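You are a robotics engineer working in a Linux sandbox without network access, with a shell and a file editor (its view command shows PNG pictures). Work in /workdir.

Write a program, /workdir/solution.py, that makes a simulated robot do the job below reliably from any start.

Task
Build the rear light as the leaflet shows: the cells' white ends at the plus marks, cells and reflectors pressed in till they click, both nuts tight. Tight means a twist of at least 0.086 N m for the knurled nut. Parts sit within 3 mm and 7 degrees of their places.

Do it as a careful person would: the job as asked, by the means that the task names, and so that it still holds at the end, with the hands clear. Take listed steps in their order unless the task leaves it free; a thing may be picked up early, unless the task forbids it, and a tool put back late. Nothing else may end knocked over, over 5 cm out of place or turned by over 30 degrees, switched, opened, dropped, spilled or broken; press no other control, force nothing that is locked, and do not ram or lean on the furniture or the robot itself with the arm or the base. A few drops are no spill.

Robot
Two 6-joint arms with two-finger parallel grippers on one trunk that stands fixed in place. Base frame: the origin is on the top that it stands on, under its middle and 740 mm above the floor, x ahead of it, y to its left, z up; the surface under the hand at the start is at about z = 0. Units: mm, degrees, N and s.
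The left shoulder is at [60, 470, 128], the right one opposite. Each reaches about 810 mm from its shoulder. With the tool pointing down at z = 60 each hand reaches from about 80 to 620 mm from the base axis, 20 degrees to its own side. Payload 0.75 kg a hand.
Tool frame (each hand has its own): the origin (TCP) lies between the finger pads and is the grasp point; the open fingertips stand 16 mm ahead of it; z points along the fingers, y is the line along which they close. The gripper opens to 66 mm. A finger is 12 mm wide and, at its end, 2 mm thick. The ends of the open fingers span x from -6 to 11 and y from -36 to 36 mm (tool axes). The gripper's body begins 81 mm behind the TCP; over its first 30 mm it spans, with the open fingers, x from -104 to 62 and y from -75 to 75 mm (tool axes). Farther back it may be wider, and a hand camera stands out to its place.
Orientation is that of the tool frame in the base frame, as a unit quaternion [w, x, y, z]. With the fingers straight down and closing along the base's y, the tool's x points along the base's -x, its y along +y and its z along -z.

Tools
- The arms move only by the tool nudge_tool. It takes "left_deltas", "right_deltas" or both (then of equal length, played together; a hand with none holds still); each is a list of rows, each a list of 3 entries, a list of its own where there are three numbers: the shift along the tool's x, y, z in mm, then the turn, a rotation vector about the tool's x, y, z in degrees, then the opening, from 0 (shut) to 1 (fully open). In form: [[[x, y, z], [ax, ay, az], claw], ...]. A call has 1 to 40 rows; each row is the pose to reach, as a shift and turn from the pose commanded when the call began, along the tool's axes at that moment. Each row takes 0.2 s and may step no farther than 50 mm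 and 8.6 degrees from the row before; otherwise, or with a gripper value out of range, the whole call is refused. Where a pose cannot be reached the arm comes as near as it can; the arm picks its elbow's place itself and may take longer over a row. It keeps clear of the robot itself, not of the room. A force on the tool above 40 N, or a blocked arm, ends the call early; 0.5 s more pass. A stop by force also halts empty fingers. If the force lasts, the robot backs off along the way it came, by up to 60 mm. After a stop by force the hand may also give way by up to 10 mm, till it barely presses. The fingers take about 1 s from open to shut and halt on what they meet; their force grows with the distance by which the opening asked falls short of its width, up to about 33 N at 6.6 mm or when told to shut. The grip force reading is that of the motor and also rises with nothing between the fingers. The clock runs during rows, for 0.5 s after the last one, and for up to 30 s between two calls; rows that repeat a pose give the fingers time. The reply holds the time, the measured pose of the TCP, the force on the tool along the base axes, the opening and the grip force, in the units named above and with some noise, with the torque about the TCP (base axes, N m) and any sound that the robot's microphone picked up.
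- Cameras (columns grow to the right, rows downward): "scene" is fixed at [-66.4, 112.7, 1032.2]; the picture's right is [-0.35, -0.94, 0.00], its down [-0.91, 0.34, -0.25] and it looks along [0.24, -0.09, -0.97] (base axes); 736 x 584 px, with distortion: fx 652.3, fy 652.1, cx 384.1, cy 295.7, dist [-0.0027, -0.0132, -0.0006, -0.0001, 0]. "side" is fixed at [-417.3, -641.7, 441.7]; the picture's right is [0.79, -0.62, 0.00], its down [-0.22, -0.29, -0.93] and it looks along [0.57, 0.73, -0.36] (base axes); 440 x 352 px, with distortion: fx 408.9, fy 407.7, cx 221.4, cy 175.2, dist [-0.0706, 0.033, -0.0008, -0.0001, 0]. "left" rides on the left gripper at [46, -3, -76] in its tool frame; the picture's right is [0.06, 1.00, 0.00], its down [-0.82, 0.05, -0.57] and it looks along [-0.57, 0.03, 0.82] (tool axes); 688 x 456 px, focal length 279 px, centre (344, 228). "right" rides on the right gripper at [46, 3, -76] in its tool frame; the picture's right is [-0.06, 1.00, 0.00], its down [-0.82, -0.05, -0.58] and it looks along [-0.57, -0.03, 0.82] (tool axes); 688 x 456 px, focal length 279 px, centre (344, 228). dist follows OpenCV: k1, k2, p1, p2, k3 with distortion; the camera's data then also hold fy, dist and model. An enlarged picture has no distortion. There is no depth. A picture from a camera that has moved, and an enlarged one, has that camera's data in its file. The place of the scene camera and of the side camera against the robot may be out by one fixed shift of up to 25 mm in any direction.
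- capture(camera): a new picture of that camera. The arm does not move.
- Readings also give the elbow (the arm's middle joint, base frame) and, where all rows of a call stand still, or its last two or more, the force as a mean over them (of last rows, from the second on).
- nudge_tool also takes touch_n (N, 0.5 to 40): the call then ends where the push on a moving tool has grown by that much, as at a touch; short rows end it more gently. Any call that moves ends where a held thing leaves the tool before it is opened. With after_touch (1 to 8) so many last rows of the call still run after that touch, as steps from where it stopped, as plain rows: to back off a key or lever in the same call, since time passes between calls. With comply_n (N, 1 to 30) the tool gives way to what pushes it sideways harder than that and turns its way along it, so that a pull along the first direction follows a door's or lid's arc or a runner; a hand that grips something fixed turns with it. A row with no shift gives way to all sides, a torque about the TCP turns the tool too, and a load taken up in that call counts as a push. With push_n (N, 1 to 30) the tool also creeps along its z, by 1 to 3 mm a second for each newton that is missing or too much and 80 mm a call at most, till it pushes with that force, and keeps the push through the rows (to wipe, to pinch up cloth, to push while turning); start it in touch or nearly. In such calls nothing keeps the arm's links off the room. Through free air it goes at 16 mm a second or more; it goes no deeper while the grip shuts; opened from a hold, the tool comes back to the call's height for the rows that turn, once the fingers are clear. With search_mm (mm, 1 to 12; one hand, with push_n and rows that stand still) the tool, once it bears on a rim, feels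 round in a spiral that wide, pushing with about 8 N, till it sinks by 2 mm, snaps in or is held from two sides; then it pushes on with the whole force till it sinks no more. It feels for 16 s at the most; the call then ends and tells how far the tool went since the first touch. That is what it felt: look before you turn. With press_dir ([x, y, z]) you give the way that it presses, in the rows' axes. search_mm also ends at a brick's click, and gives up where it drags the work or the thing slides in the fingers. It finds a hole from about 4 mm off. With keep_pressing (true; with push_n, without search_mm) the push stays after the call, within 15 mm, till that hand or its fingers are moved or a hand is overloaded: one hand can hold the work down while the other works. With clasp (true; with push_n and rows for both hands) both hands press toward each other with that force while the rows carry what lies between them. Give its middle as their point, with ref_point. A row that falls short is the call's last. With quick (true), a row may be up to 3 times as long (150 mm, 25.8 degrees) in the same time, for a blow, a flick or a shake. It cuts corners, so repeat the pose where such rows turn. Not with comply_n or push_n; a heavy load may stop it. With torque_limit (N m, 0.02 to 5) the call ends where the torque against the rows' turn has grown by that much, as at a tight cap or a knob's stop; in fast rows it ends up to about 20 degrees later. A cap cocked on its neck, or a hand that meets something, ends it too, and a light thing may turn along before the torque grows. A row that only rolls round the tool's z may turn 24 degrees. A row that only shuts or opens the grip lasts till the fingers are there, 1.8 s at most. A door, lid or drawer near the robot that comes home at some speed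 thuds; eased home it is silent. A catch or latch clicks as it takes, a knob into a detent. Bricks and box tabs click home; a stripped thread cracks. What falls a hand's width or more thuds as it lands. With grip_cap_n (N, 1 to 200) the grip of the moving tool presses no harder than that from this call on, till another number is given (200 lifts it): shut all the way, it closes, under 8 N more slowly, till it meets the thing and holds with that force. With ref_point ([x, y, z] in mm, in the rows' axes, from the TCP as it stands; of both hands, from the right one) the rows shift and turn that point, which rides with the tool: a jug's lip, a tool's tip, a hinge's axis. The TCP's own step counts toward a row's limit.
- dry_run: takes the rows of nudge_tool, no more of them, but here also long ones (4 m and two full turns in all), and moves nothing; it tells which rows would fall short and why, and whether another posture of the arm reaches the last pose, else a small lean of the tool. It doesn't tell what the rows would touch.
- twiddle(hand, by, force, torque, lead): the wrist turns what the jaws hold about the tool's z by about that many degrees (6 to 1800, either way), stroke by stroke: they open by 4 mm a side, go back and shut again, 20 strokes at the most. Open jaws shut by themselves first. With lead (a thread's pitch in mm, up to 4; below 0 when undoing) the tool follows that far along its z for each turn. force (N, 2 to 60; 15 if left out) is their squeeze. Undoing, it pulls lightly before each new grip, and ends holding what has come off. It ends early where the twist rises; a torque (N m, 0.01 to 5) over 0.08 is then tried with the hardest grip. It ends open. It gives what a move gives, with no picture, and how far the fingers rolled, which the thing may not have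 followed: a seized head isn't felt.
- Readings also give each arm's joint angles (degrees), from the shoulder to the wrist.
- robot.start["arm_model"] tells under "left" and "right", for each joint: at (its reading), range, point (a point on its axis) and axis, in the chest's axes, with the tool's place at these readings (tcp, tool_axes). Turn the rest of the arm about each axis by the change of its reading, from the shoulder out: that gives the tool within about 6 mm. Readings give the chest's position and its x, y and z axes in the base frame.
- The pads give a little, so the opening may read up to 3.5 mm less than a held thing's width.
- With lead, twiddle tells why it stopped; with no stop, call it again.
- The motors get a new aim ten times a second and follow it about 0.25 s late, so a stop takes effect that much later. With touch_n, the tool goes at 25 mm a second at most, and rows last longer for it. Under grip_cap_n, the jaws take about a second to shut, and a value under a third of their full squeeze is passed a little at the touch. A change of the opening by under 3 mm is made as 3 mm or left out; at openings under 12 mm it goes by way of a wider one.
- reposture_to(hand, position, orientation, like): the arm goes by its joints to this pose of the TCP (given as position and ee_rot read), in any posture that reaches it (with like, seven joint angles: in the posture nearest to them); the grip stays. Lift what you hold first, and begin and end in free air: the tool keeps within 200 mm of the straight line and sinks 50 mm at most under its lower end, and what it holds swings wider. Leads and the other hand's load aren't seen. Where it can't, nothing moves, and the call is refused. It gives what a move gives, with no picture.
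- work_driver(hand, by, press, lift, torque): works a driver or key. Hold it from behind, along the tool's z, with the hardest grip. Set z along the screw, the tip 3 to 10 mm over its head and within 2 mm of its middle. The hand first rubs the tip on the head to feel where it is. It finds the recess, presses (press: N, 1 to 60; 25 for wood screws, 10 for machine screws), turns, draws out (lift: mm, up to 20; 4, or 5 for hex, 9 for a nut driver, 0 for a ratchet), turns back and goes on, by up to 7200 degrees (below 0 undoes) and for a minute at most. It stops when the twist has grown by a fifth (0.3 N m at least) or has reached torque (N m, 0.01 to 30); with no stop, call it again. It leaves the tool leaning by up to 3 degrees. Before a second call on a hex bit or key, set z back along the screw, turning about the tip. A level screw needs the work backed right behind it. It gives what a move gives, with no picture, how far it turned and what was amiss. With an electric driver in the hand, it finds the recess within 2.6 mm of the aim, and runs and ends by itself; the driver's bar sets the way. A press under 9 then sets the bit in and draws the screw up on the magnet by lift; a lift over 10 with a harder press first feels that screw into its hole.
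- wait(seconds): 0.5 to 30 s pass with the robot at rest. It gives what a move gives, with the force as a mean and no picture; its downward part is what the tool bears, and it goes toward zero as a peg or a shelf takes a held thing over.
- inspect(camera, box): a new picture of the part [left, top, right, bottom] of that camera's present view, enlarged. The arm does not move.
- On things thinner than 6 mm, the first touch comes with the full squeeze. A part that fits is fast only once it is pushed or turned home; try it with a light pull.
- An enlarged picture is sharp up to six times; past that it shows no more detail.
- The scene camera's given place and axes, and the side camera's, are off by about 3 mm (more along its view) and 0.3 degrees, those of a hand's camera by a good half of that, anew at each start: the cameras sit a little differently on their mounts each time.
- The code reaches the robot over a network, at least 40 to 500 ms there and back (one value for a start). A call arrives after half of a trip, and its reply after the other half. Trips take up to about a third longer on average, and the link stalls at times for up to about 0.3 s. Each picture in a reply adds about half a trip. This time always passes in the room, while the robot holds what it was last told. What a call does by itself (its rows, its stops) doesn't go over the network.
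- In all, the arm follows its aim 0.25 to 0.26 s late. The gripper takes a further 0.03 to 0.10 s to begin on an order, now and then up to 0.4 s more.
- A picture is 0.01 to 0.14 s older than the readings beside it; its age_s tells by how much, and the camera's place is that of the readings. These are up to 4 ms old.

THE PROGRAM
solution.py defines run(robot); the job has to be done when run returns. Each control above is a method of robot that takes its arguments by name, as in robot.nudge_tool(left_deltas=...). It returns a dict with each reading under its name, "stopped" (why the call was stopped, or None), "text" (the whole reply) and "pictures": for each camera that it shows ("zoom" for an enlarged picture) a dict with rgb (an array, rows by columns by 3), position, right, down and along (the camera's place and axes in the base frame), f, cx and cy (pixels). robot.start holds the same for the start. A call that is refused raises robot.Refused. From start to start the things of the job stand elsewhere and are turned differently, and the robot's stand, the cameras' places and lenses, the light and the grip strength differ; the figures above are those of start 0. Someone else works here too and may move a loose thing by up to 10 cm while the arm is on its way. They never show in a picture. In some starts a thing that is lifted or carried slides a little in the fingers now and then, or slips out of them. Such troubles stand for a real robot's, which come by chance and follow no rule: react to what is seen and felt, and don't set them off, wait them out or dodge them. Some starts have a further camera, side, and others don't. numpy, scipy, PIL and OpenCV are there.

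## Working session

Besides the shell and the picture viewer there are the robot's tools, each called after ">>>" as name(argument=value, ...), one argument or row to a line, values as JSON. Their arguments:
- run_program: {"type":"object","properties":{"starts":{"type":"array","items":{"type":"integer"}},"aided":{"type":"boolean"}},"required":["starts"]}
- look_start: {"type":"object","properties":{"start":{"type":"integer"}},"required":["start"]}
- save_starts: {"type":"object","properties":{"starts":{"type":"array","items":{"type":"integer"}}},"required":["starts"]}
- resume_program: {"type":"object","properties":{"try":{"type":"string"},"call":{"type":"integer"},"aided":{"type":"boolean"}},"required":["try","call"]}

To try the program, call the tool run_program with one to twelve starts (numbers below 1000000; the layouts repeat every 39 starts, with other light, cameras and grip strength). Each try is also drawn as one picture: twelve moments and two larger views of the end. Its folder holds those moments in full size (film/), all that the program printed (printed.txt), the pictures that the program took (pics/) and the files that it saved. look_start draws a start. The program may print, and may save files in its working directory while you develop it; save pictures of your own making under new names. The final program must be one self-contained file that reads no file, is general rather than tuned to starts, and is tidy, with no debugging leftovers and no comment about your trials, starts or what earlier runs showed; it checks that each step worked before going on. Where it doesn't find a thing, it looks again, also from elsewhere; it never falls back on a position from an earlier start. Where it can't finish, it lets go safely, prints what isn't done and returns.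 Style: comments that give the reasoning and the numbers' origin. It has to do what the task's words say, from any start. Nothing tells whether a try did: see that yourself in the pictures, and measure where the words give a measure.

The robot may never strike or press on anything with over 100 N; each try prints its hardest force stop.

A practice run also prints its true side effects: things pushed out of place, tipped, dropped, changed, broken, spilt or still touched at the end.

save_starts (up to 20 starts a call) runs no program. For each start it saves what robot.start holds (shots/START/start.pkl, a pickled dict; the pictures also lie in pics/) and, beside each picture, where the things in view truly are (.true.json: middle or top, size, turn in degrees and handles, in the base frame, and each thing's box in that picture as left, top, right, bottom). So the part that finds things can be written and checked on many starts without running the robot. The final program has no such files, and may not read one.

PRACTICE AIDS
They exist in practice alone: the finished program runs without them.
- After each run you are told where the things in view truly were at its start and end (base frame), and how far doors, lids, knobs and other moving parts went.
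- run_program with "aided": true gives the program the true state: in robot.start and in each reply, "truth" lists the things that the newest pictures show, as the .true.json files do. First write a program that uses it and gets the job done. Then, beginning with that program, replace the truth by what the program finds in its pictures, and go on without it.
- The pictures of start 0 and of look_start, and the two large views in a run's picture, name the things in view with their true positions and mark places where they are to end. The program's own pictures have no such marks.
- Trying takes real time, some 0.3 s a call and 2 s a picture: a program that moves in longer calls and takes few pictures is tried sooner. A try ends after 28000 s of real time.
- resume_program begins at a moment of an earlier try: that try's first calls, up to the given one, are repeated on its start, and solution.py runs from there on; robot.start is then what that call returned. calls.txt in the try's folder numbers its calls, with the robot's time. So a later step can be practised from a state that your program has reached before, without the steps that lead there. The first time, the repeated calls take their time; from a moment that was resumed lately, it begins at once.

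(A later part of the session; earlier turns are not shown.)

View /workdir/dev/m0.png

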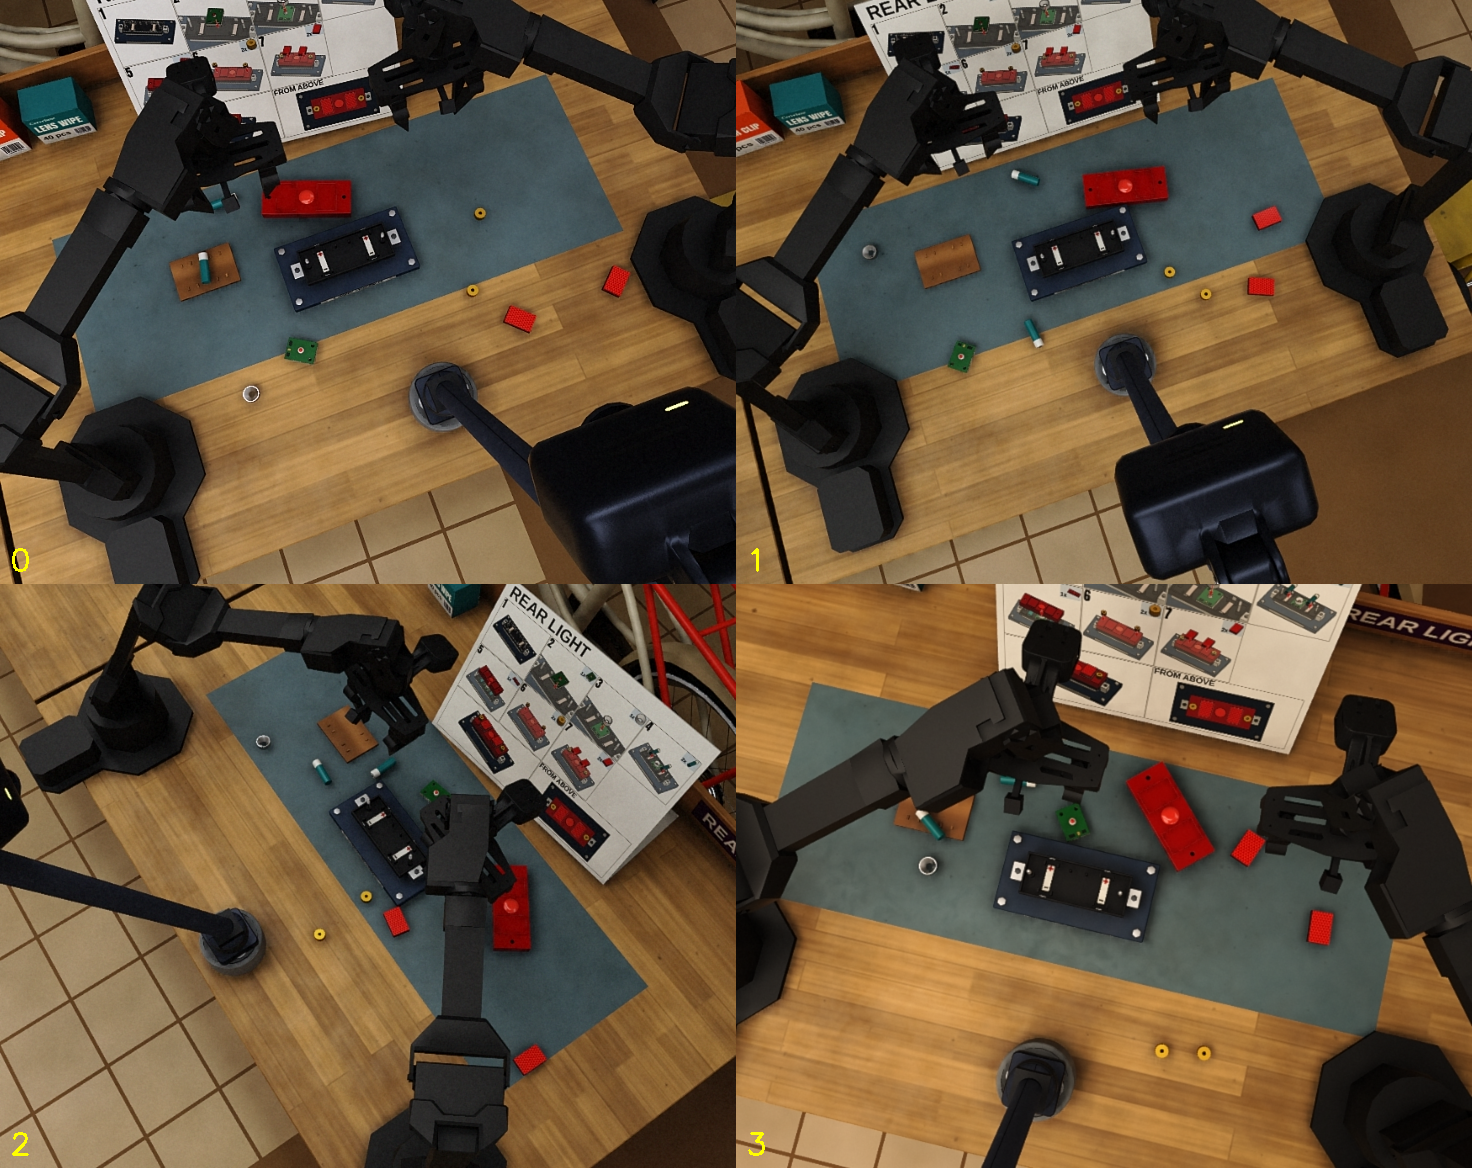

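View /workdir/dev/m4.png

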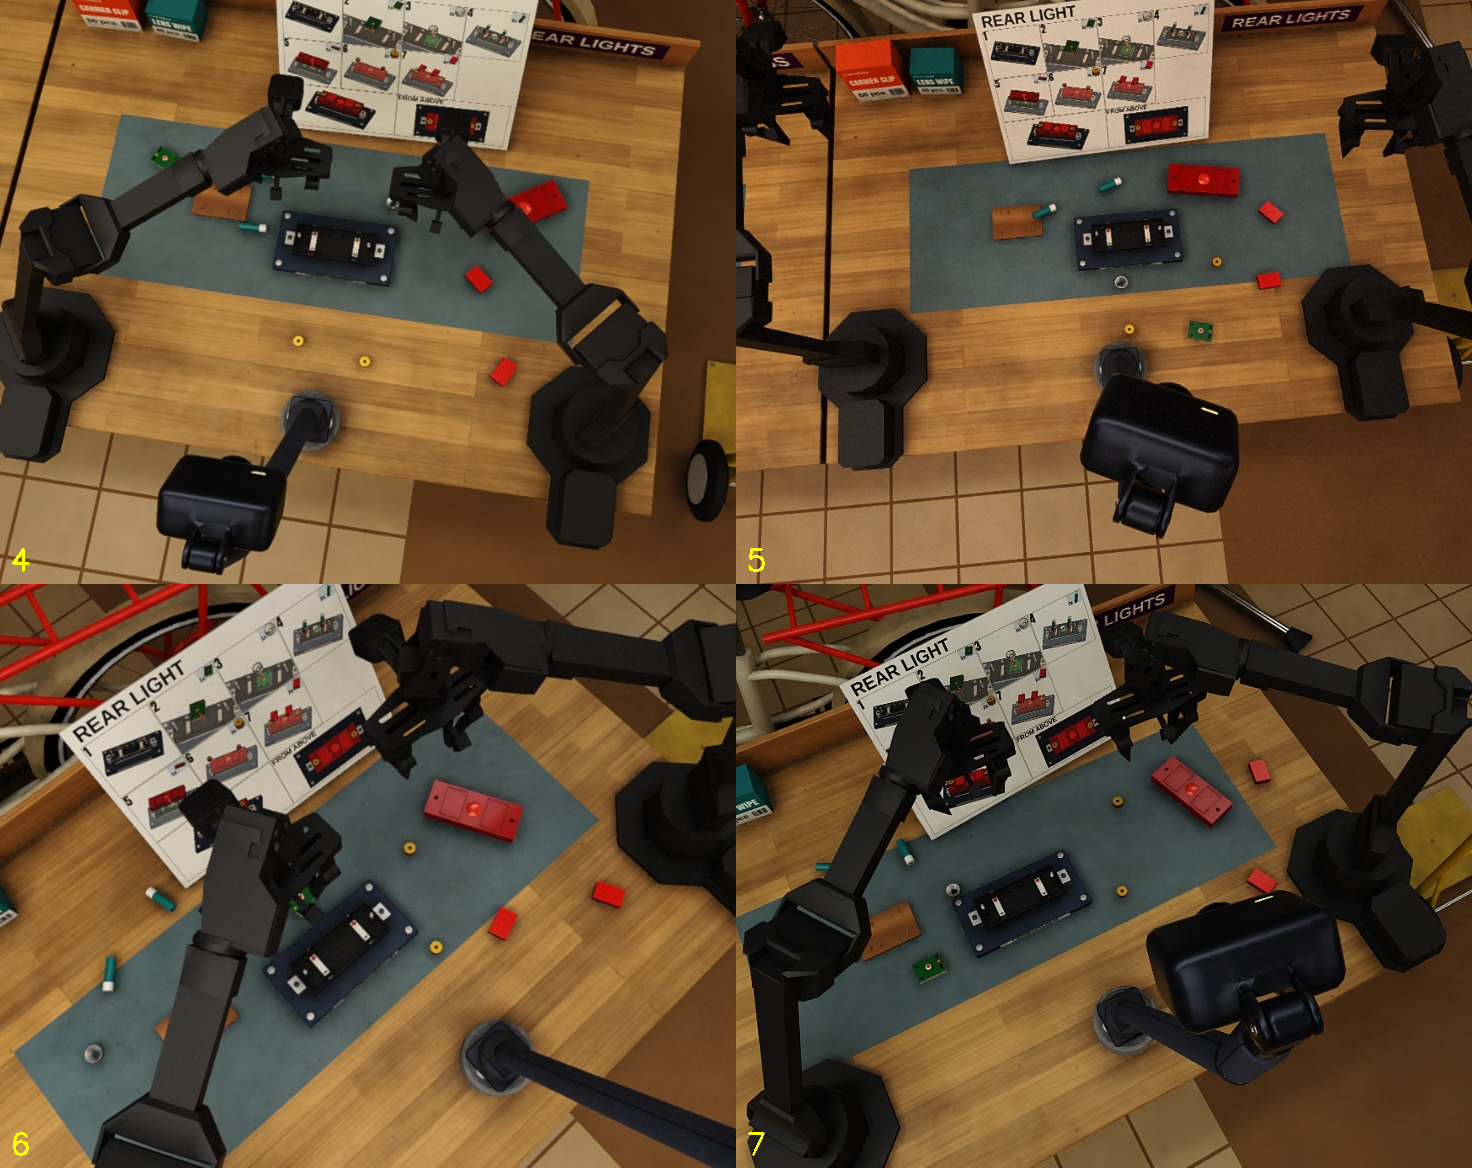

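View /workdir/dev/m12.png

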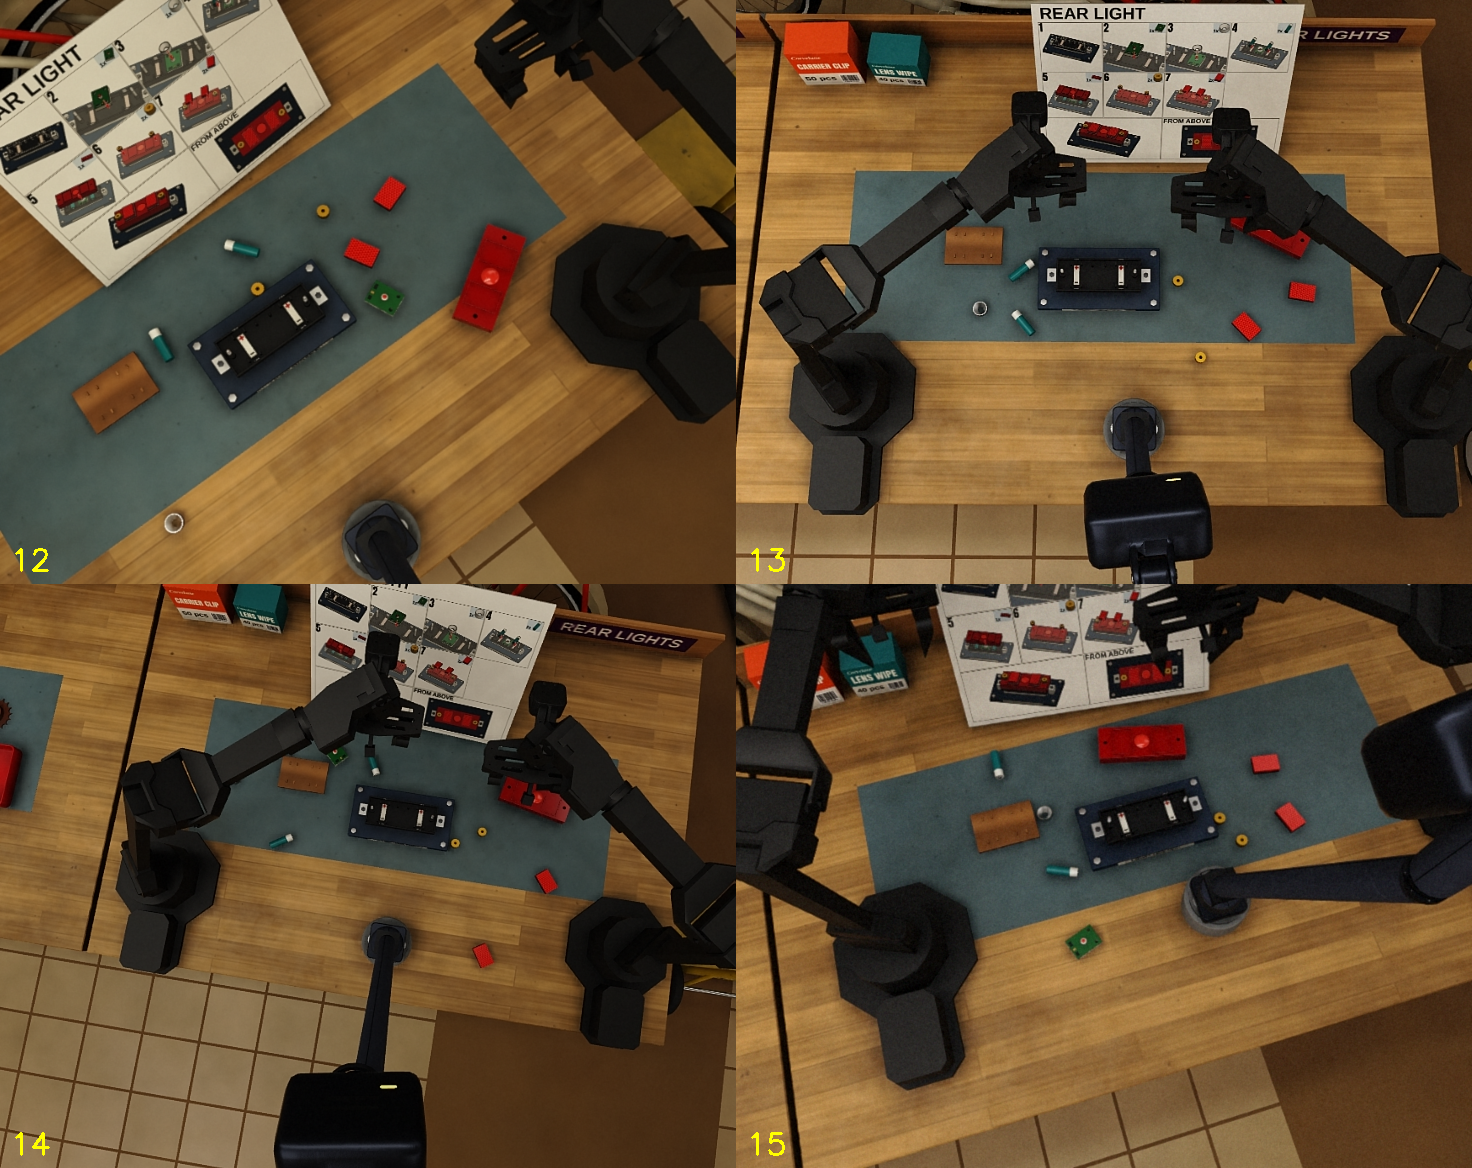

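```bash
cd /workdir; cat > solution.py <<'E'
import numpy as np
def run(robot):
    print(robot.start.keys())
    print(robot.start.get('truth'))
    for box in ([230,0,350,90],[350,0,470,90],[240,75,360,165],[360,75,480,165],[330,195,455,290],[420,140,560,240],[360,260,500,360],[240,165,400,260]):
        r=robot.inspect(camera='scene',box=box)
        print(r['text']); print({k:(v if k!='rgb' else v.shape) for k,v in r['pictures']['zoom'].items()})
    r=robot.capture(camera='left'); print(r['text'], r.keys())
    r=robot.inspect(camera='left',box=[200,100,500,300]);print(r['text']); print({k:(v if k!='rgb' else v.shape) for k,v in r['pictures']['zoom'].items()})
    r=robot.nudge_tool(left_deltas=[[[0,0,10],[0,0,0],1]]); print(r['text'], r.keys(), r['pictures'].keys())
    r=robot.dry_run(left_deltas=[[[0,0,10],[0,0,0],1],[[-1000,0,10],[0,0,0],1]]); print(r)
    r=robot.wait(seconds=0.5); print(r['text'])
    print(dir(robot))
E
```

```text
(no output)
```

>>> run_program(
  starts=[5],
  aided=true,
)

```text
start 5: the program ran to its end; ended at 3 s after 13 calls; force stops 0; side effects: none; picture: runs/004_start5/film.png
truly, at the start (base frame, mm): diode board middle [61.0, -161.0, 7.0], turned -14.0 degrees; mirror cup middle [172.0, -18.0, 5.0], turned 110.0 degrees; light cover middle [371.0, -207.0, 11.0], turned -99.0 degrees; battery cell middle [334.0, 123.0, 12.0], turned -155.0 degrees; prism reflector middle [149.0, -309.0, 5.0], turned -176.0 degrees; knurled nut middle [77.0, -25.0, 6.0], turned 160.0 degrees; battery cell middle [381.0, -15.0, 7.0], turned -160.0 degrees; prism reflector middle [290.0, -336.0, 5.0], turned 132.0 degrees; knurled nut middle [196.0, -211.0, 6.0], turned -30.0 degrees; carrier clip box middle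 [660.0, 450.0, 55.0], turned -88.0 degrees; lens wipe box middle [660.0, 325.0, 38.0], turned -94.0 degrees
truly, at the end (base frame, mm): diode board middle [61.0, -161.0, 7.0], turned -14.0 degrees; mirror cup middle [172.0, -18.0, 5.0], turned 110.0 degrees; light cover middle [371.0, -207.0, 11.0], turned -99.0 degrees; battery cell middle [334.0, 123.0, 12.0], turned -155.0 degrees; prism reflector middle [149.0, -309.0, 5.0], turned -176.0 degrees; knurled nut middle [77.0, -25.0, 6.0], turned 160.0 degrees; battery cell middle [381.0, -15.0, 7.0], turned -160.0 degrees; prism reflector middle [290.0, -336.0, 5.0], turned 132.0 degrees; knurled nut middle [196.0, -211.0, 6.0], turned -30.0 degrees; carrier clip box middle [660.0, 450.0, 55.0], turned -88.0 degrees; lens wipe box middle [660.0, 325.0, 38.0], turned -94.0 degrees
 cover', 'centre': [371.0, -207.0, 11.0], 'size': [144.0, 58.0, 22.0], 'yaw': -99.0, 'tilt': 0, 'foot_top_z': [0.0, 22.0]}, {'name': 'battery cell', 'centre': [334.0, 123.0, 12.0], 'size': [14.0, 50.0, 14.0], 'yaw': -155.0, 'tilt': 11, 'foot_top_z': [0.0, 24.0]}, {'name': 'prism reflector', 'centre': [149.0, -309.0, 5.0], 'size': [29.0, 44.0, 10.0], 'yaw': -176.0, 'tilt': 0, 'foot_top_z': [0.0, 10.0]}, {'name': 'knurled nut', 'centre': [77.0, -25.0, 6.0], 'size': [18.0, 18.0, 11.0], 'yaw': 160.0, 'tilt': 0, 'foot_top_z': [0.0, 11.0]}, {'name': 'battery cell', 'centre': [381.0, -15.0, 7.0], 'size': [14.0, 50.0, 14.0], 'yaw': -160.0, 'tilt': 0, 'foot_top_z': [0.0, 14.0]}, {'name': 'prism reflector', 'centre': [290.0, -336.0, 5.0], 'size': [29.0, 44.0, 10.0], 'yaw': 132.0, 'tilt': 0, 'foot_top_z': [0.0, 10.0]}, {'name': 'knurled nut', 'centre': [196.0, -211.0, 6.0], 'size': [18.0, 18.0, 11.0], 'yaw': -30.0, 'tilt': 0, 'foot_top_z': [0.0,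 11.0]}, {'name': 'carrier clip box', 'centre': [660.0, 450.0, 55.0], 'size': [110.0, 60.0, 110.0], 'yaw': -88.0, 'tilt': 0, 'foot_top_z': [0.0, 110.0]}, {'name': 'lens wipe box', 'centre': [660.0, 325.0, 38.0], 'size': [90.0, 60.0, 75.0], 'yaw': -94.0, 'tilt': 0, 'foot_top_z': [0.0, 75.0]}], 'pictures': {}}
time: 3.0
left_position: [397.5, 469.8, 259.9]
left_ee_rot: [-0.007, 0.002, 1.0, 0.001]
left_ft_force: [7.8, -0.1, 4.5]
left_mean force: [6.63, -0.2, 4.82]
left_torque: [0.06, 0.32, -0.02]
left_opening: 66.0
left_gripper_force: 0.1
left_joint angles: [0.1, -3.4, 0.0, 88.0, -0.1, 96.3, -0.2]
left_elbow: [102.2, 469.9, 431.1]
right_position: [283.6, -420.3, 276.3]
right_ee_rot: [-0.006, 0.0, 1.0, -0.003]
right_ft_force: [-0.6, -0.8, -0.8]
right_mean force: [-0.38, -0.5, -0.94]
right_torque: [0.15, -0.15, 0.01]
right_opening: 66.0
right_gripper_force: 0.1
right_joint angles: [12.7, -23.4, 0.0, 104.0, -0.1, 100.2, 12.6]
right_elbow: [-3.0, -484.0, 426.8]
chest position: [0.2, 0.2, 127.9]
chest axes: [[1.0, 0.0, 0.0], [0.0, 1.0, 0.0], [0.0, 0.0, 1.0]]
['Refused', '__class__', '__copy__', '__deepcopy__', '__delattr__', '__dict__', '__dir__', '__doc__', '__eq__', '__firstlineno__', '__format__', '__ge__', '__getattr__', '__getattribute__', '__getstate__', '__gt__', '__hash__', '__init__', '__init_subclass__', '__le__', '__lt__', '__module__', '__ne__', '__new__', '__reduce__', '__reduce_ex__', '__repr__', '__setattr__', '__sizeof__', '__static_attributes__', '__str__', '__subclasshook__', '__weakref__', '_answer', '_n', 'start']
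```

```bash
cd /workdir; ls runs/004_start5 runs/004_start5/pics; cut -c1-420 runs/004_start5/printed.txt | grep -v -E "^(left|right)_|chest" | head -70; cat runs/004_start5/calls.txt | cut -c1-200; python3 -c "
import cv2,glob,numpy as np
f=sorted(glob.glob('runs/004_start5/pics/*zoom*.png'))
ims=[cv2.imread(x) for x in f]; print([i.shape for i in ims])
r=lambda i:cv2.resize(i,(736,552))
cv2.imwrite('dev/a.png',np.vstack([np.hstack([r(ims[0]),r(ims[1])]),np.hstack([r(ims[2]),r(ims[3])])]))
cv2.imwrite('dev/b.png',np.vstack([np.hstack([r(ims[4]),r(ims[5])]),np.hstack([r(ims[6]),r(ims[7])])]))
"
```

```text
runs/004_start5:
calls.txt
film
film.png
pics
printed.txt
solution.py

runs/004_start5/pics:
000_left.json
000_left.png
000_right.json
000_right.png
000_scene.json
000_scene.png
000_side.json
000_side.png
001_zoom.json
001_zoom.png
002_zoom.json
002_zoom.png
003_zoom.json
003_zoom.png
004_zoom.json
004_zoom.png
005_zoom.json
005_zoom.png
006_zoom.json
006_zoom.png
007_zoom.json
007_zoom.png
008_zoom.json
008_zoom.png
009_left.json
009_left.png
010_zoom.json
010_zoom.png
[{'name': 'diode board', 'centre': [61.0, -161.0, 7.0], 'size': [34.0, 46.0, 14.0], 'yaw': -14.0, 'tilt': 0, 'foot_top_z': [0.0, 14.0]}, {'name': 'mirror cup', 'centre': [172.0, -18.0, 5.0], 'size': [24.0, 24.0, 10.0], 'yaw': 110.0, 'tilt': 0, 'foot_top_z': [0.0, 11.0]}, {'name': 'light cover', 'centre': [371.0, -207.0, 11.0], 'size': [144.0, 58.0, 22.0], 'yaw': -99.0, 'tilt': 0, 'foot_top_z': [0.0, 22.0]}, {'name': 
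6.12 times; it has an f, cx and cy of its own
{'position': array([-105.4,    9.5, 1107.2]), 'right': array([-0.0884, -0.9961,  0.    ]), 'down': array([-0.9697,  0.086 , -0.2285]), 'along': array([ 0.2276, -0.0202, -0.9735]), 'f': 3463.5, 'cx': 944.6, 'cy': 1827.1, 'age_s': 0.032, 'rgb': (582, 736, 3)}
6.12 times; it has an f, cx and cy of its own
{'position': array([-105.4,    9.5, 1107.2]), 'right': array([-0.0884, -0.9961,  0.    ]), 'down': array([-0.9697,  0.086 , -0.2285]), 'along': array([ 0.2276, -0.0202, -0.9735]), 'f': 3466.0, 'cx': 208.8, 'cy': 1827.7, 'age_s': 0.031, 'rgb': (582, 736, 3)}
6.13 times; it has an f, cx and cy of its own
{'position': array([-105.4,    9.5, 1107.2]), 'right': array([-0.0884, -0.9961,  0.    ]), 'down': array([-0.9697,  0.086 , -0.2285]), 'along': array([ 0.2276, -0.0202, -0.9735]), 'f': 3468.4, 'cx': 883.4, 'cy': 1368.2, 'age_s': 0.041, 'rgb': (582, 736, 3)}
6.13 times; it has an f, cx and cy of its own
{'position': array([-105.4,    9.5, 1107.2]), 'right': array([-0.0884, -0.9961,  0.    ]), 'down': array([-0.9697,  0.086 , -0.2285]), 'along': array([ 0.2276, -0.0202, -0.9735]), 'f': 3470.9, 'cx': 147.5, 'cy': 1369.0, 'age_s': 0.051, 'rgb': (582, 736, 3)}
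5.89 times; it has an f, cx and cy of its own
{'position': array([-105.4,    9.5, 1107.2]), 'right': array([-0.0884, -0.9961,  0.    ]), 'down': array([-0.9697,  0.086 , -0.2285]), 'along': array([ 0.2276, -0.0202, -0.9735]), 'f': 3331.6, 'cx': 318.3, 'cy': 604.3, 'age_s': 0.027, 'rgb': (582, 736, 3)}
5.25 times; it has an f, cx and cy of its own
{'position': array([-105.4,    9.5, 1107.2]), 'right': array([-0.0884, -0.9961,  0.    ]), 'down': array([-0.9697,  0.086 , -0.2285]), 'along': array([ 0.2276, -0.0202, -0.9735]), 'f': 2971.8, 'cx': -188.6, 'cy': 846.2, 'age_s': 0.037, 'rgb': (582, 736, 3)}
5.26 times; it has an f, cx and cy of its own
{'position': array([-105.4,    9.5, 1107.2]), 'right': array([-0.0884, -0.9961,  0.    ]), 'down': array([-0.9697,  0.086 , -0.2285]), 'along': array([ 0.2276, -0.0202, -0.9735]), 'f': 2975.4, 'cx': 126.5, 'cy': 215.7, 'age_s': 0.023, 'rgb': (582, 736, 3)}
4.60 times; it has an f, cx and cy of its own
{'position': array([-105.4,    9.5, 1107.2]), 'right': array([-0.0884, -0.9961,  0.    ]), 'down': array([-0.9697,  0.086 , -0.2285]), 'along': array([ 0.2276, -0.0202, -0.9735]), 'f': 2602.2, 'cx': 662.8, 'cy': 673.7, 'age_s': 0.023, 'rgb': (582, 736, 3)}
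taken dict_keys(['stopped', 'text', 'taken', 'truth', 'pictures'])
2.28 times; it has an f, cx and cy of its own
{'position': array([351.3, 467.1, 347.4]), 'right': array([-0.0556,  0.9985,  0.0036]), 'down': array([0.8238, 0.0438, 0.5653]), 'along': array([ 0.5642,  0.0344, -0.825 ]), 'f': 635.8, 'cx': 330.3, 'cy': 291.8, 'age_s': 0.025, 'rgb': (456, 688, 3)}
time: 1.9
left joints allow a turn about the tool's z of: [170.0, -170.0]
{'stopped': None, 'text': 'left hand would fall short: row 2 (row 2: the arm is stretched; short by 823.0 mm and 0.0 degrees; no clear posture reaches the last pose from here)', 'left hand would fall short': 'row 2 (row 2: the arm is stretched; short by 823.0 mm and 0.0 degrees; no clear posture reaches the last pose from here)', 'truth': [{'name': 'diode board', 'centre': [61.0, -161.0, 7.0], 'size': [34.0, 46.0, 14
time: 3.0
['Refused', '__class__', '__copy__', '__deepcopy__', '__delattr__', '__dict__', '__dir__', '__doc__', '__eq__', '__firstlineno__', '__format__', '__ge__', '__getattr__', '__getattribute__', '__getstate__', '__gt__', '__hash__', '__init__', '__init_subclass__', '__le__', '__lt__', '__module__', '__ne__', '__new__', '__reduce__', '__reduce_ex__', '__repr__', '__setattr__', '__sizeof__', '__static_attributes__', '__str_
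1 0.1 s inspect
2 0.2 s inspect
3 0.3 s inspect
4 0.4 s inspect
5 0.5 s inspect
6 0.6 s inspect
7 0.7 s inspect
8 0.8 s inspect
9 1.0 s capture
10 1.1 s inspect
11 1.9 s nudge_tool
12 1.9 s dry_run
13 3.0 s wait
[(582, 736, 3), (582, 736, 3), (582, 736, 3), (582, 736, 3), (582, 736, 3), (582, 736, 3), (582, 736, 3), (582, 736, 3), (456, 688, 3)]
```

View /workdir/dev/a.png

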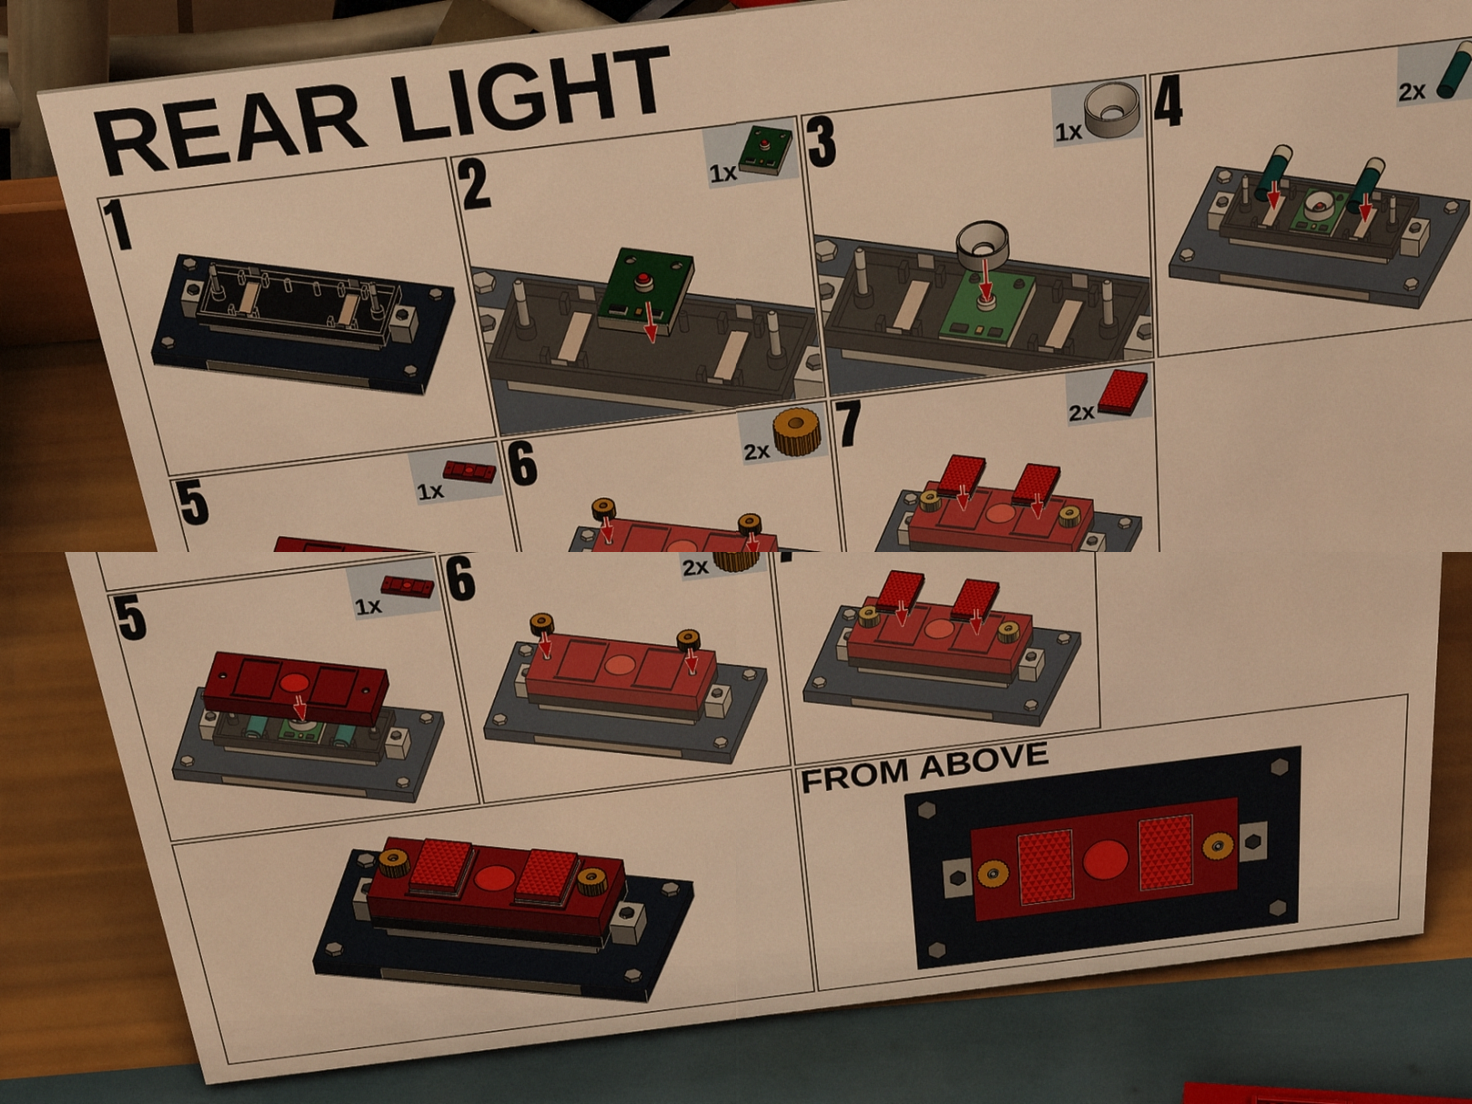

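View /workdir/dev/b.png

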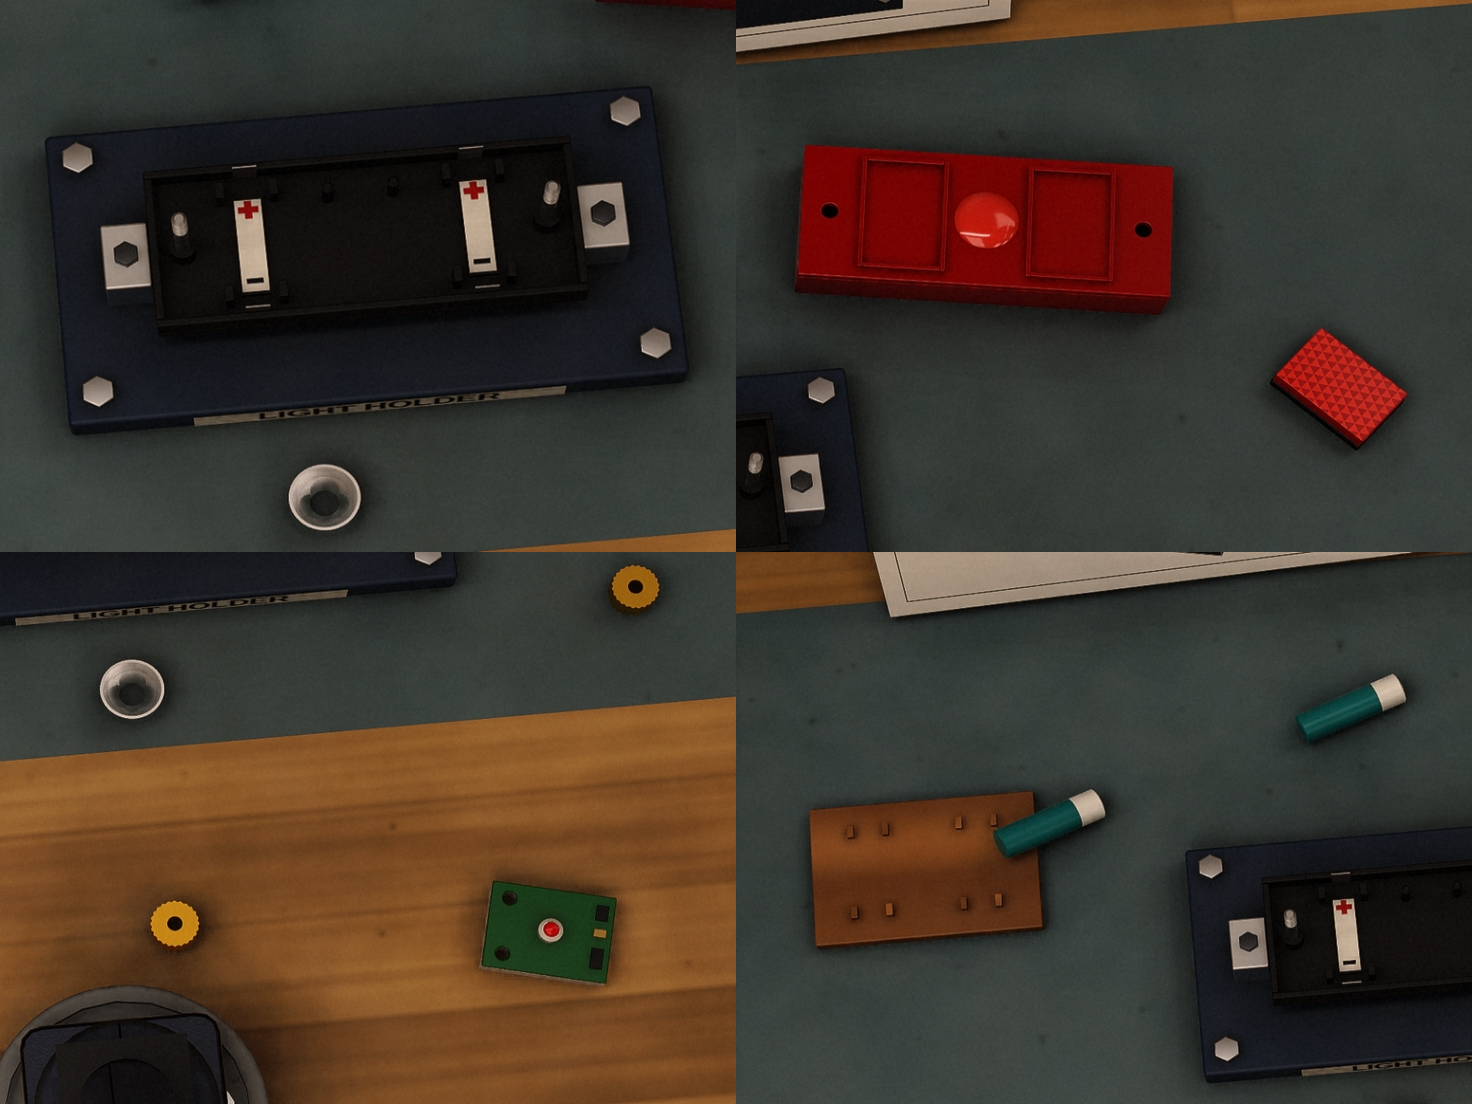

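```bash
cd /workdir; cat > dev/geo.py <<'E'
import numpy as np, cv2, json, pickle, glob
from scipy.spatial.transform import Rotation as Rot
def camR(p): 
    R=np.array([p['right'],p['down'],p['along']],float).T
    u,s,v=np.linalg.svd(R); return u@v
def ray(p,uv):
    uv=np.atleast_2d(np.array(uv,float))
    K=np.array([[p['f'],0,p['cx']],[0,p.get('fy',p['f']),p['cy']],[0,0,1]])
    n=cv2.undistortPoints(uv.reshape(-1,1,2),K,np.array(p.get('dist',[0]*5),float)).reshape(-1,2)
    return np.c_[n,np.ones(len(n))]@camR(p).T
def onz(p,uv,z):
    d=ray(p,uv); o=np.array(p['position']); return o+d*((z-o[2])/d[:,2])[:,None]
def proj(p,X):
    X=np.atleast_2d(X); c=(X-np.array(p['position']))@camR(p)
    K=np.array([[p['f'],0,p['cx']],[0,p.get('fy',p['f']),p['cy']],[0,0,1]])
    return cv2.projectPoints(c.astype(float),np.zeros(3),np.zeros(3),K,np.array(p.get('dist',[0]*5),float))[0].reshape(-1,2)
def truth(s):
    T={}
    for f in glob.glob(f'/workdir/shots/{s}/pics/*.true.json'):
        for t in json.load(open(f))['things']: T[(t['name'],tuple(t['centre']))]=t
    return list(T.values())
def start(s): return pickle.load(open(f'/workdir/shots/{s}/start.pkl','rb'))
def load(png):
    p=json.load(open(png[:-4]+'.json')); p['rgb']=cv2.imread(png)[:,:,::-1].copy(); return p
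E
cat > dev/t1.py <<'E'
from geo import *
sizes=set()
tiles=[]
for s in range(39):
    d=start(s); p=d['pictures']['scene']
    sh=[]
    for t in json.load(open(f'/workdir/shots/{s}/pics/000_scene.true.json'))['things']:
        sizes.add((t['name'],tuple(t['size'])))
        if t['name'] in('knurled nut','mirror cup','prism reflector'):
            b=t['box']; sh.append(np.array(t['centre'])-onz(p,[(b[0]+b[2])/2,(b[1]+b[3])/2],t['centre'][2])[0])
    sh=np.median(sh,0)
    print(s,p['position'],round(p['f']),p['rgb'].shape,sh.round(),list(d['pictures']),d['pictures']['left']['f'],d['pictures']['left']['rgb'].shape,d['left_position'],d['right_position'])
    gx,gy=np.meshgrid(np.linspace(650,-100,250),np.linspace(600,-600,400),indexing='ij')
    uv=proj(p,np.c_[gx.ravel()-sh[0],gy.ravel()-sh[1],np.full(gx.size,10)]).astype(np.float32).reshape(250,400,2)
    im=cv2.remap(p['rgb'],uv,None,cv2.INTER_LINEAR)[:,:,::-1].copy()
    for y in (470,-470): cv2.circle(im,(int((600-y)/3),int((650-60)/3)),200,(0,255,255),1)
    cv2.putText(im,str(s),(5,20),0,.7,(0,255,255),2); tiles.append(im)
print(sizes)
tiles.append(tiles[0]*0)
for k in range(2): cv2.imwrite(f'/workdir/dev/top{k}.png',np.vstack([np.hstack(tiles[k*20+i*4:k*20+i*4+4]) for i in range(5)]))
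E
cd dev; python3 t1.py
```

```text
0 [ -66.4  112.7 1032.2] 652 (584, 736, 3) [-3. 12.  0.] ['scene', 'right', 'left', 'side'] 278.9 (456, 688, 3) [305.5, 177.3, 258.6] [339.8, -94.4, 236.5]
1 [ -63.7   33.5 1057.6] 617 (584, 736, 3) [-10.   4.   0.] ['scene', 'right', 'left', 'side'] 278.9 (456, 688, 3) [328.2, 129.2, 237.1] [305.5, -177.9, 237.5]
2 [  -7.  -454.8 1281.4] 810 (584, 736, 3) [-11.  -3.   0.] ['scene', 'right', 'left', 'side'] 278.9 (456, 688, 3) [343.7, 77.2, 235.6] [305.1, -176.8, 237.6]
3 [181.  -72.4 964.7] 684 (584, 736, 3) [-2.  5.  0.] ['scene', 'right', 'left', 'side'] 278.9 (456, 688, 3) [347.2, 62.3, 235.7] [341.2, -240.3, 238.2]
4 [ -77.2 -130.  1418.5] 810 (584, 736, 3) [-5. -8.  0.] ['scene', 'right', 'left', 'side'] 278.9 (456, 688, 3) [341.9, 85.2, 236.4] [317.0, -154.0, 237.2]
5 [-105.4    9.5 1107.2] 566 (584, 736, 3) [-7.  3.  0.] ['scene', 'right', 'left', 'side'] 278.9 (456, 688, 3) [396.5, 469.5, 270.5] [283.7, -420.3, 276.3]
6 [  46.3  166.7 1057.4] 716 (584, 736, 3) [-3.  5.  0.] ['scene', 'right', 'left', 'side'] 278.9 (456, 688, 3) [272.5, 93.7, 287.3] [322.6, -144.0, 281.2]
7 [-178.5  105.8 1079.8] 678 (584, 736, 3) [-13.   5.   0.] ['scene', 'right', 'left', 'side'] 278.9 (456, 688, 3) [345.6, 67.9, 235.7] [296.8, -191.1, 259.2]
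8 [-204.6 -116.2 1016.8] 552 (584, 736, 3) [-11.   1.   0.] ['scene', 'right', 'left', 'side'] 278.9 (456, 688, 3) [350.3, 40.5, 236.1] [323.0, -264.6, 238.3]
9 [-119.8  106.2 1410.7] 810 (584, 736, 3) [-11.   4.   0.] ['scene', 'right', 'left', 'side'] 278.9 (456, 688, 3) [322.7, 142.0, 257.7] [326.3, -132.5, 259.8]
10 [  68.1  208.2 1072.7] 637 (584, 736, 3) [-6.  8.  0.] ['scene', 'right', 'left', 'side'] 278.9 (456, 688, 3) [345.4, 72.3, 236.3] [293.9, -195.9, 274.9]
11 [ 24.9 -86.4 983.3] 672 (584, 736, 3) [ -8. -10.   0.] ['scene', 'right', 'left', 'side'] 278.9 (456, 688, 3) [281.5, 64.1, 269.7] [269.7, -228.7, 332.3]
12 [  51.6  -42.7 1083.3] 780 (584, 736, 3) [-5.  3.  0.] ['scene', 'right', 'left', 'side'] 278.9 (456, 688, 3) [300.5, 470.6, 323.2] [293.9, -415.7, 327.3]
13 [ -96.3   33.9 1378.1] 810 (584, 736, 3) [ -9. -11.   0.] ['scene', 'right', 'left', 'side'] 278.9 (456, 688, 3) [319.2, 150.4, 236.9] [266.9, -109.5, 290.2]Traceback (most recent call last):
  File "/workdir/dev/t1.py", line 10, in <module>
    b=t['box']; sh.append(np.array(t['centre'])-onz(p,[(b[0]+b[2])/2,(b[1]+b[3])/2],t['centre'][2])[0])
      ~^^^^^^^
KeyError: 'box'
```

View /workdir/dev/top0.png

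```text
The path /workdir/dev/top0.png does not exist. Please provide a valid path.
```

View /workdir/dev/top1.png

```text
The path /workdir/dev/top1.png does not exist. Please provide a valid path.
```

```bash
cd /workdir/dev; sed -i "s/if t\['name'\] in(/if 'box' in t and t['name'] in(/" t1.py; python3 t1.py | tail -26 | cut -c1-900 | sed "s/(584, 736, 3)//; s/'scene', 'right', 'left'//; s/278.9 (456, 688, 3)//"
```

```text
14 [  20.     5.4 1064.8] 507  [-4.  5.  0.] [, 'side']  [341.1, 86.7, 236.1] [303.7, -180.3, 237.3]
15 [-227.3  221.9  950.8] 631  [-8.  2. -0.] [, 'side']  [371.6, 342.7, 272.6] [287.1, -31.0, 236.0]
16 [ 164.8 -240.   998.7] 660  [1. 0. 0.] [, 'side']  [288.3, 9.7, 235.7] [352.7, -397.4, 238.6]
17 [ -52.6   58.1 1071.3] 695  [-2.  8.  0.] [, 'side']  [327.5, 130.9, 236.7] [318.7, -152.2, 237.3]
18 [  79.3   -2.6 1030.7] 694  [ 3. -0.  0.] [, 'side']  [304.3, 179.0, 237.6] [332.1, -118.6, 236.4]
19 [-129.3   61.  1007.3] 612  [-4. 12.  0.] [, 'side']  [348.6, 51.5, 235.7] [338.8, -244.2, 238.1]
20 [  68.6 -245.2  927.5] 687  [-0. -1.  0.] [, 'side']  [350.3, 41.2, 235.7] [368.2, -293.5, 237.6]
21 [-109.7   78.7  971.9] 690  [-10.   3.   0.] [, 'side']  [275.3, 86.5, 276.4] [293.3, -198.2, 312.9]
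22 [  13.9  -32.3 1034.4] 627  [-11.   4.   0.] [, 'side']  [288.6, 4.2, 235.4] [285.7, -305.7, 337.3]
23 [  13.6   87.6 1097. ] 810  [-2.  2.  0.] [, 'side']  [345.0, 71.3, 235.7] [310.0, -168.9, 265.2]
24 [-176.8  102.2 1394.4] 810  [-4.  9.  0.] [, 'side']  [286.9, 26.1, 235.7] [424.7, -406.6, 237.5]
25 [  16.5  -80.9 1025.2] 566  [-5.  3.  0.] [, 'side']  [333.1, 115.3, 236.4] [330.3, -256.3, 285.3]
26 [ -44.2  130.4 1064.9] 768  [-1. 10.  0.] [, 'side']  [280.9, 64.0, 271.7] [319.3, -270.0, 273.9]
27 [-198.4  -60.7 1382.6] 810  [-8. -1.  0.] [, 'side']  [313.1, 163.7, 259.5] [340.4, -92.2, 236.1]
28 [ -81.7 -104.4 1008.3] 719  [-4.  2.  0.] [, 'side']  [304.8, 178.9, 261.2] [337.2, -104.2, 236.3]
29 [  -7.5  -17.3 1134.9] 604  [2. 1. 0.] [, 'side']  [396.8, 470.7, 271.0] [395.6, -432.4, 276.7]
30 [-172.5  -16.2 1360.2] 810  [-4.  3.  0.] [, 'side']  [326.1, 134.1, 236.9] [303.7, -178.9, 237.9]
31 [  17.2   85.5 1120.3] 556  [2. 4. 0.] [, 'side']  [397.0, 469.1, 294.4] [299.3, -460.1, 299.9]
32 [ -78.8   81.  1057.9] 745  [-6.  8.  0.] [, 'side']  [348.8, 51.2, 236.1] [354.1, -330.1, 238.6]
33 [  45.6 -105.9 1077.1] 569  [-7.  4.  0.] [, 'side']  [344.4, 73.4, 235.7] [353.9, -220.7, 237.7]
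34 [ -90.8 -278.2  990. ] 650  [-6. -3.  0.] [, 'side']  [288.5, 11.7, 235.1] [273.7, -316.4, 335.5]
35 [  24.9   40.8 1078.3] 810  [ 2. -0.  0.] [, 'side']  [343.2, 82.7, 236.8] [355.5, -218.1, 237.6]
36 [ -41.3  -70.9 1320.5] 810  [-5.  6.  0.] [, 'side']  [288.1, 21.8, 236.0] [402.3, -315.1, 237.6]
37 [ 369.9   42.7 1065.1] 548  [2. 7. 0.] [, 'side']  [284.3, 47.8, 273.3] [353.2, -221.1, 237.9]
38 [  45.5  -97.4 1069.3] 810  [-8.  2.  0.] [, 'side']  [287.7, 16.2, 235.8] [417.4, -333.5, 237.8]
{('mirror cup', (24.0, 24.0, 10.0)), ('carrier clip box', (110.0, 60.0, 110.0)), ('lens wipe box', (90.0, 60.0, 75.0)), ('light cover', (144.0, 58.0, 22.0)), ('knurled nut', (18.0, 18.0, 11.0)), ('diode board', (34.0, 46.0, 14.0)), ('rear light leaflet', (420.0, 193.0, 265.0)), ('prism reflector', (29.0, 44.0, 10.0)), ('battery cell', (14.0, 50.0, 14.0))}
```

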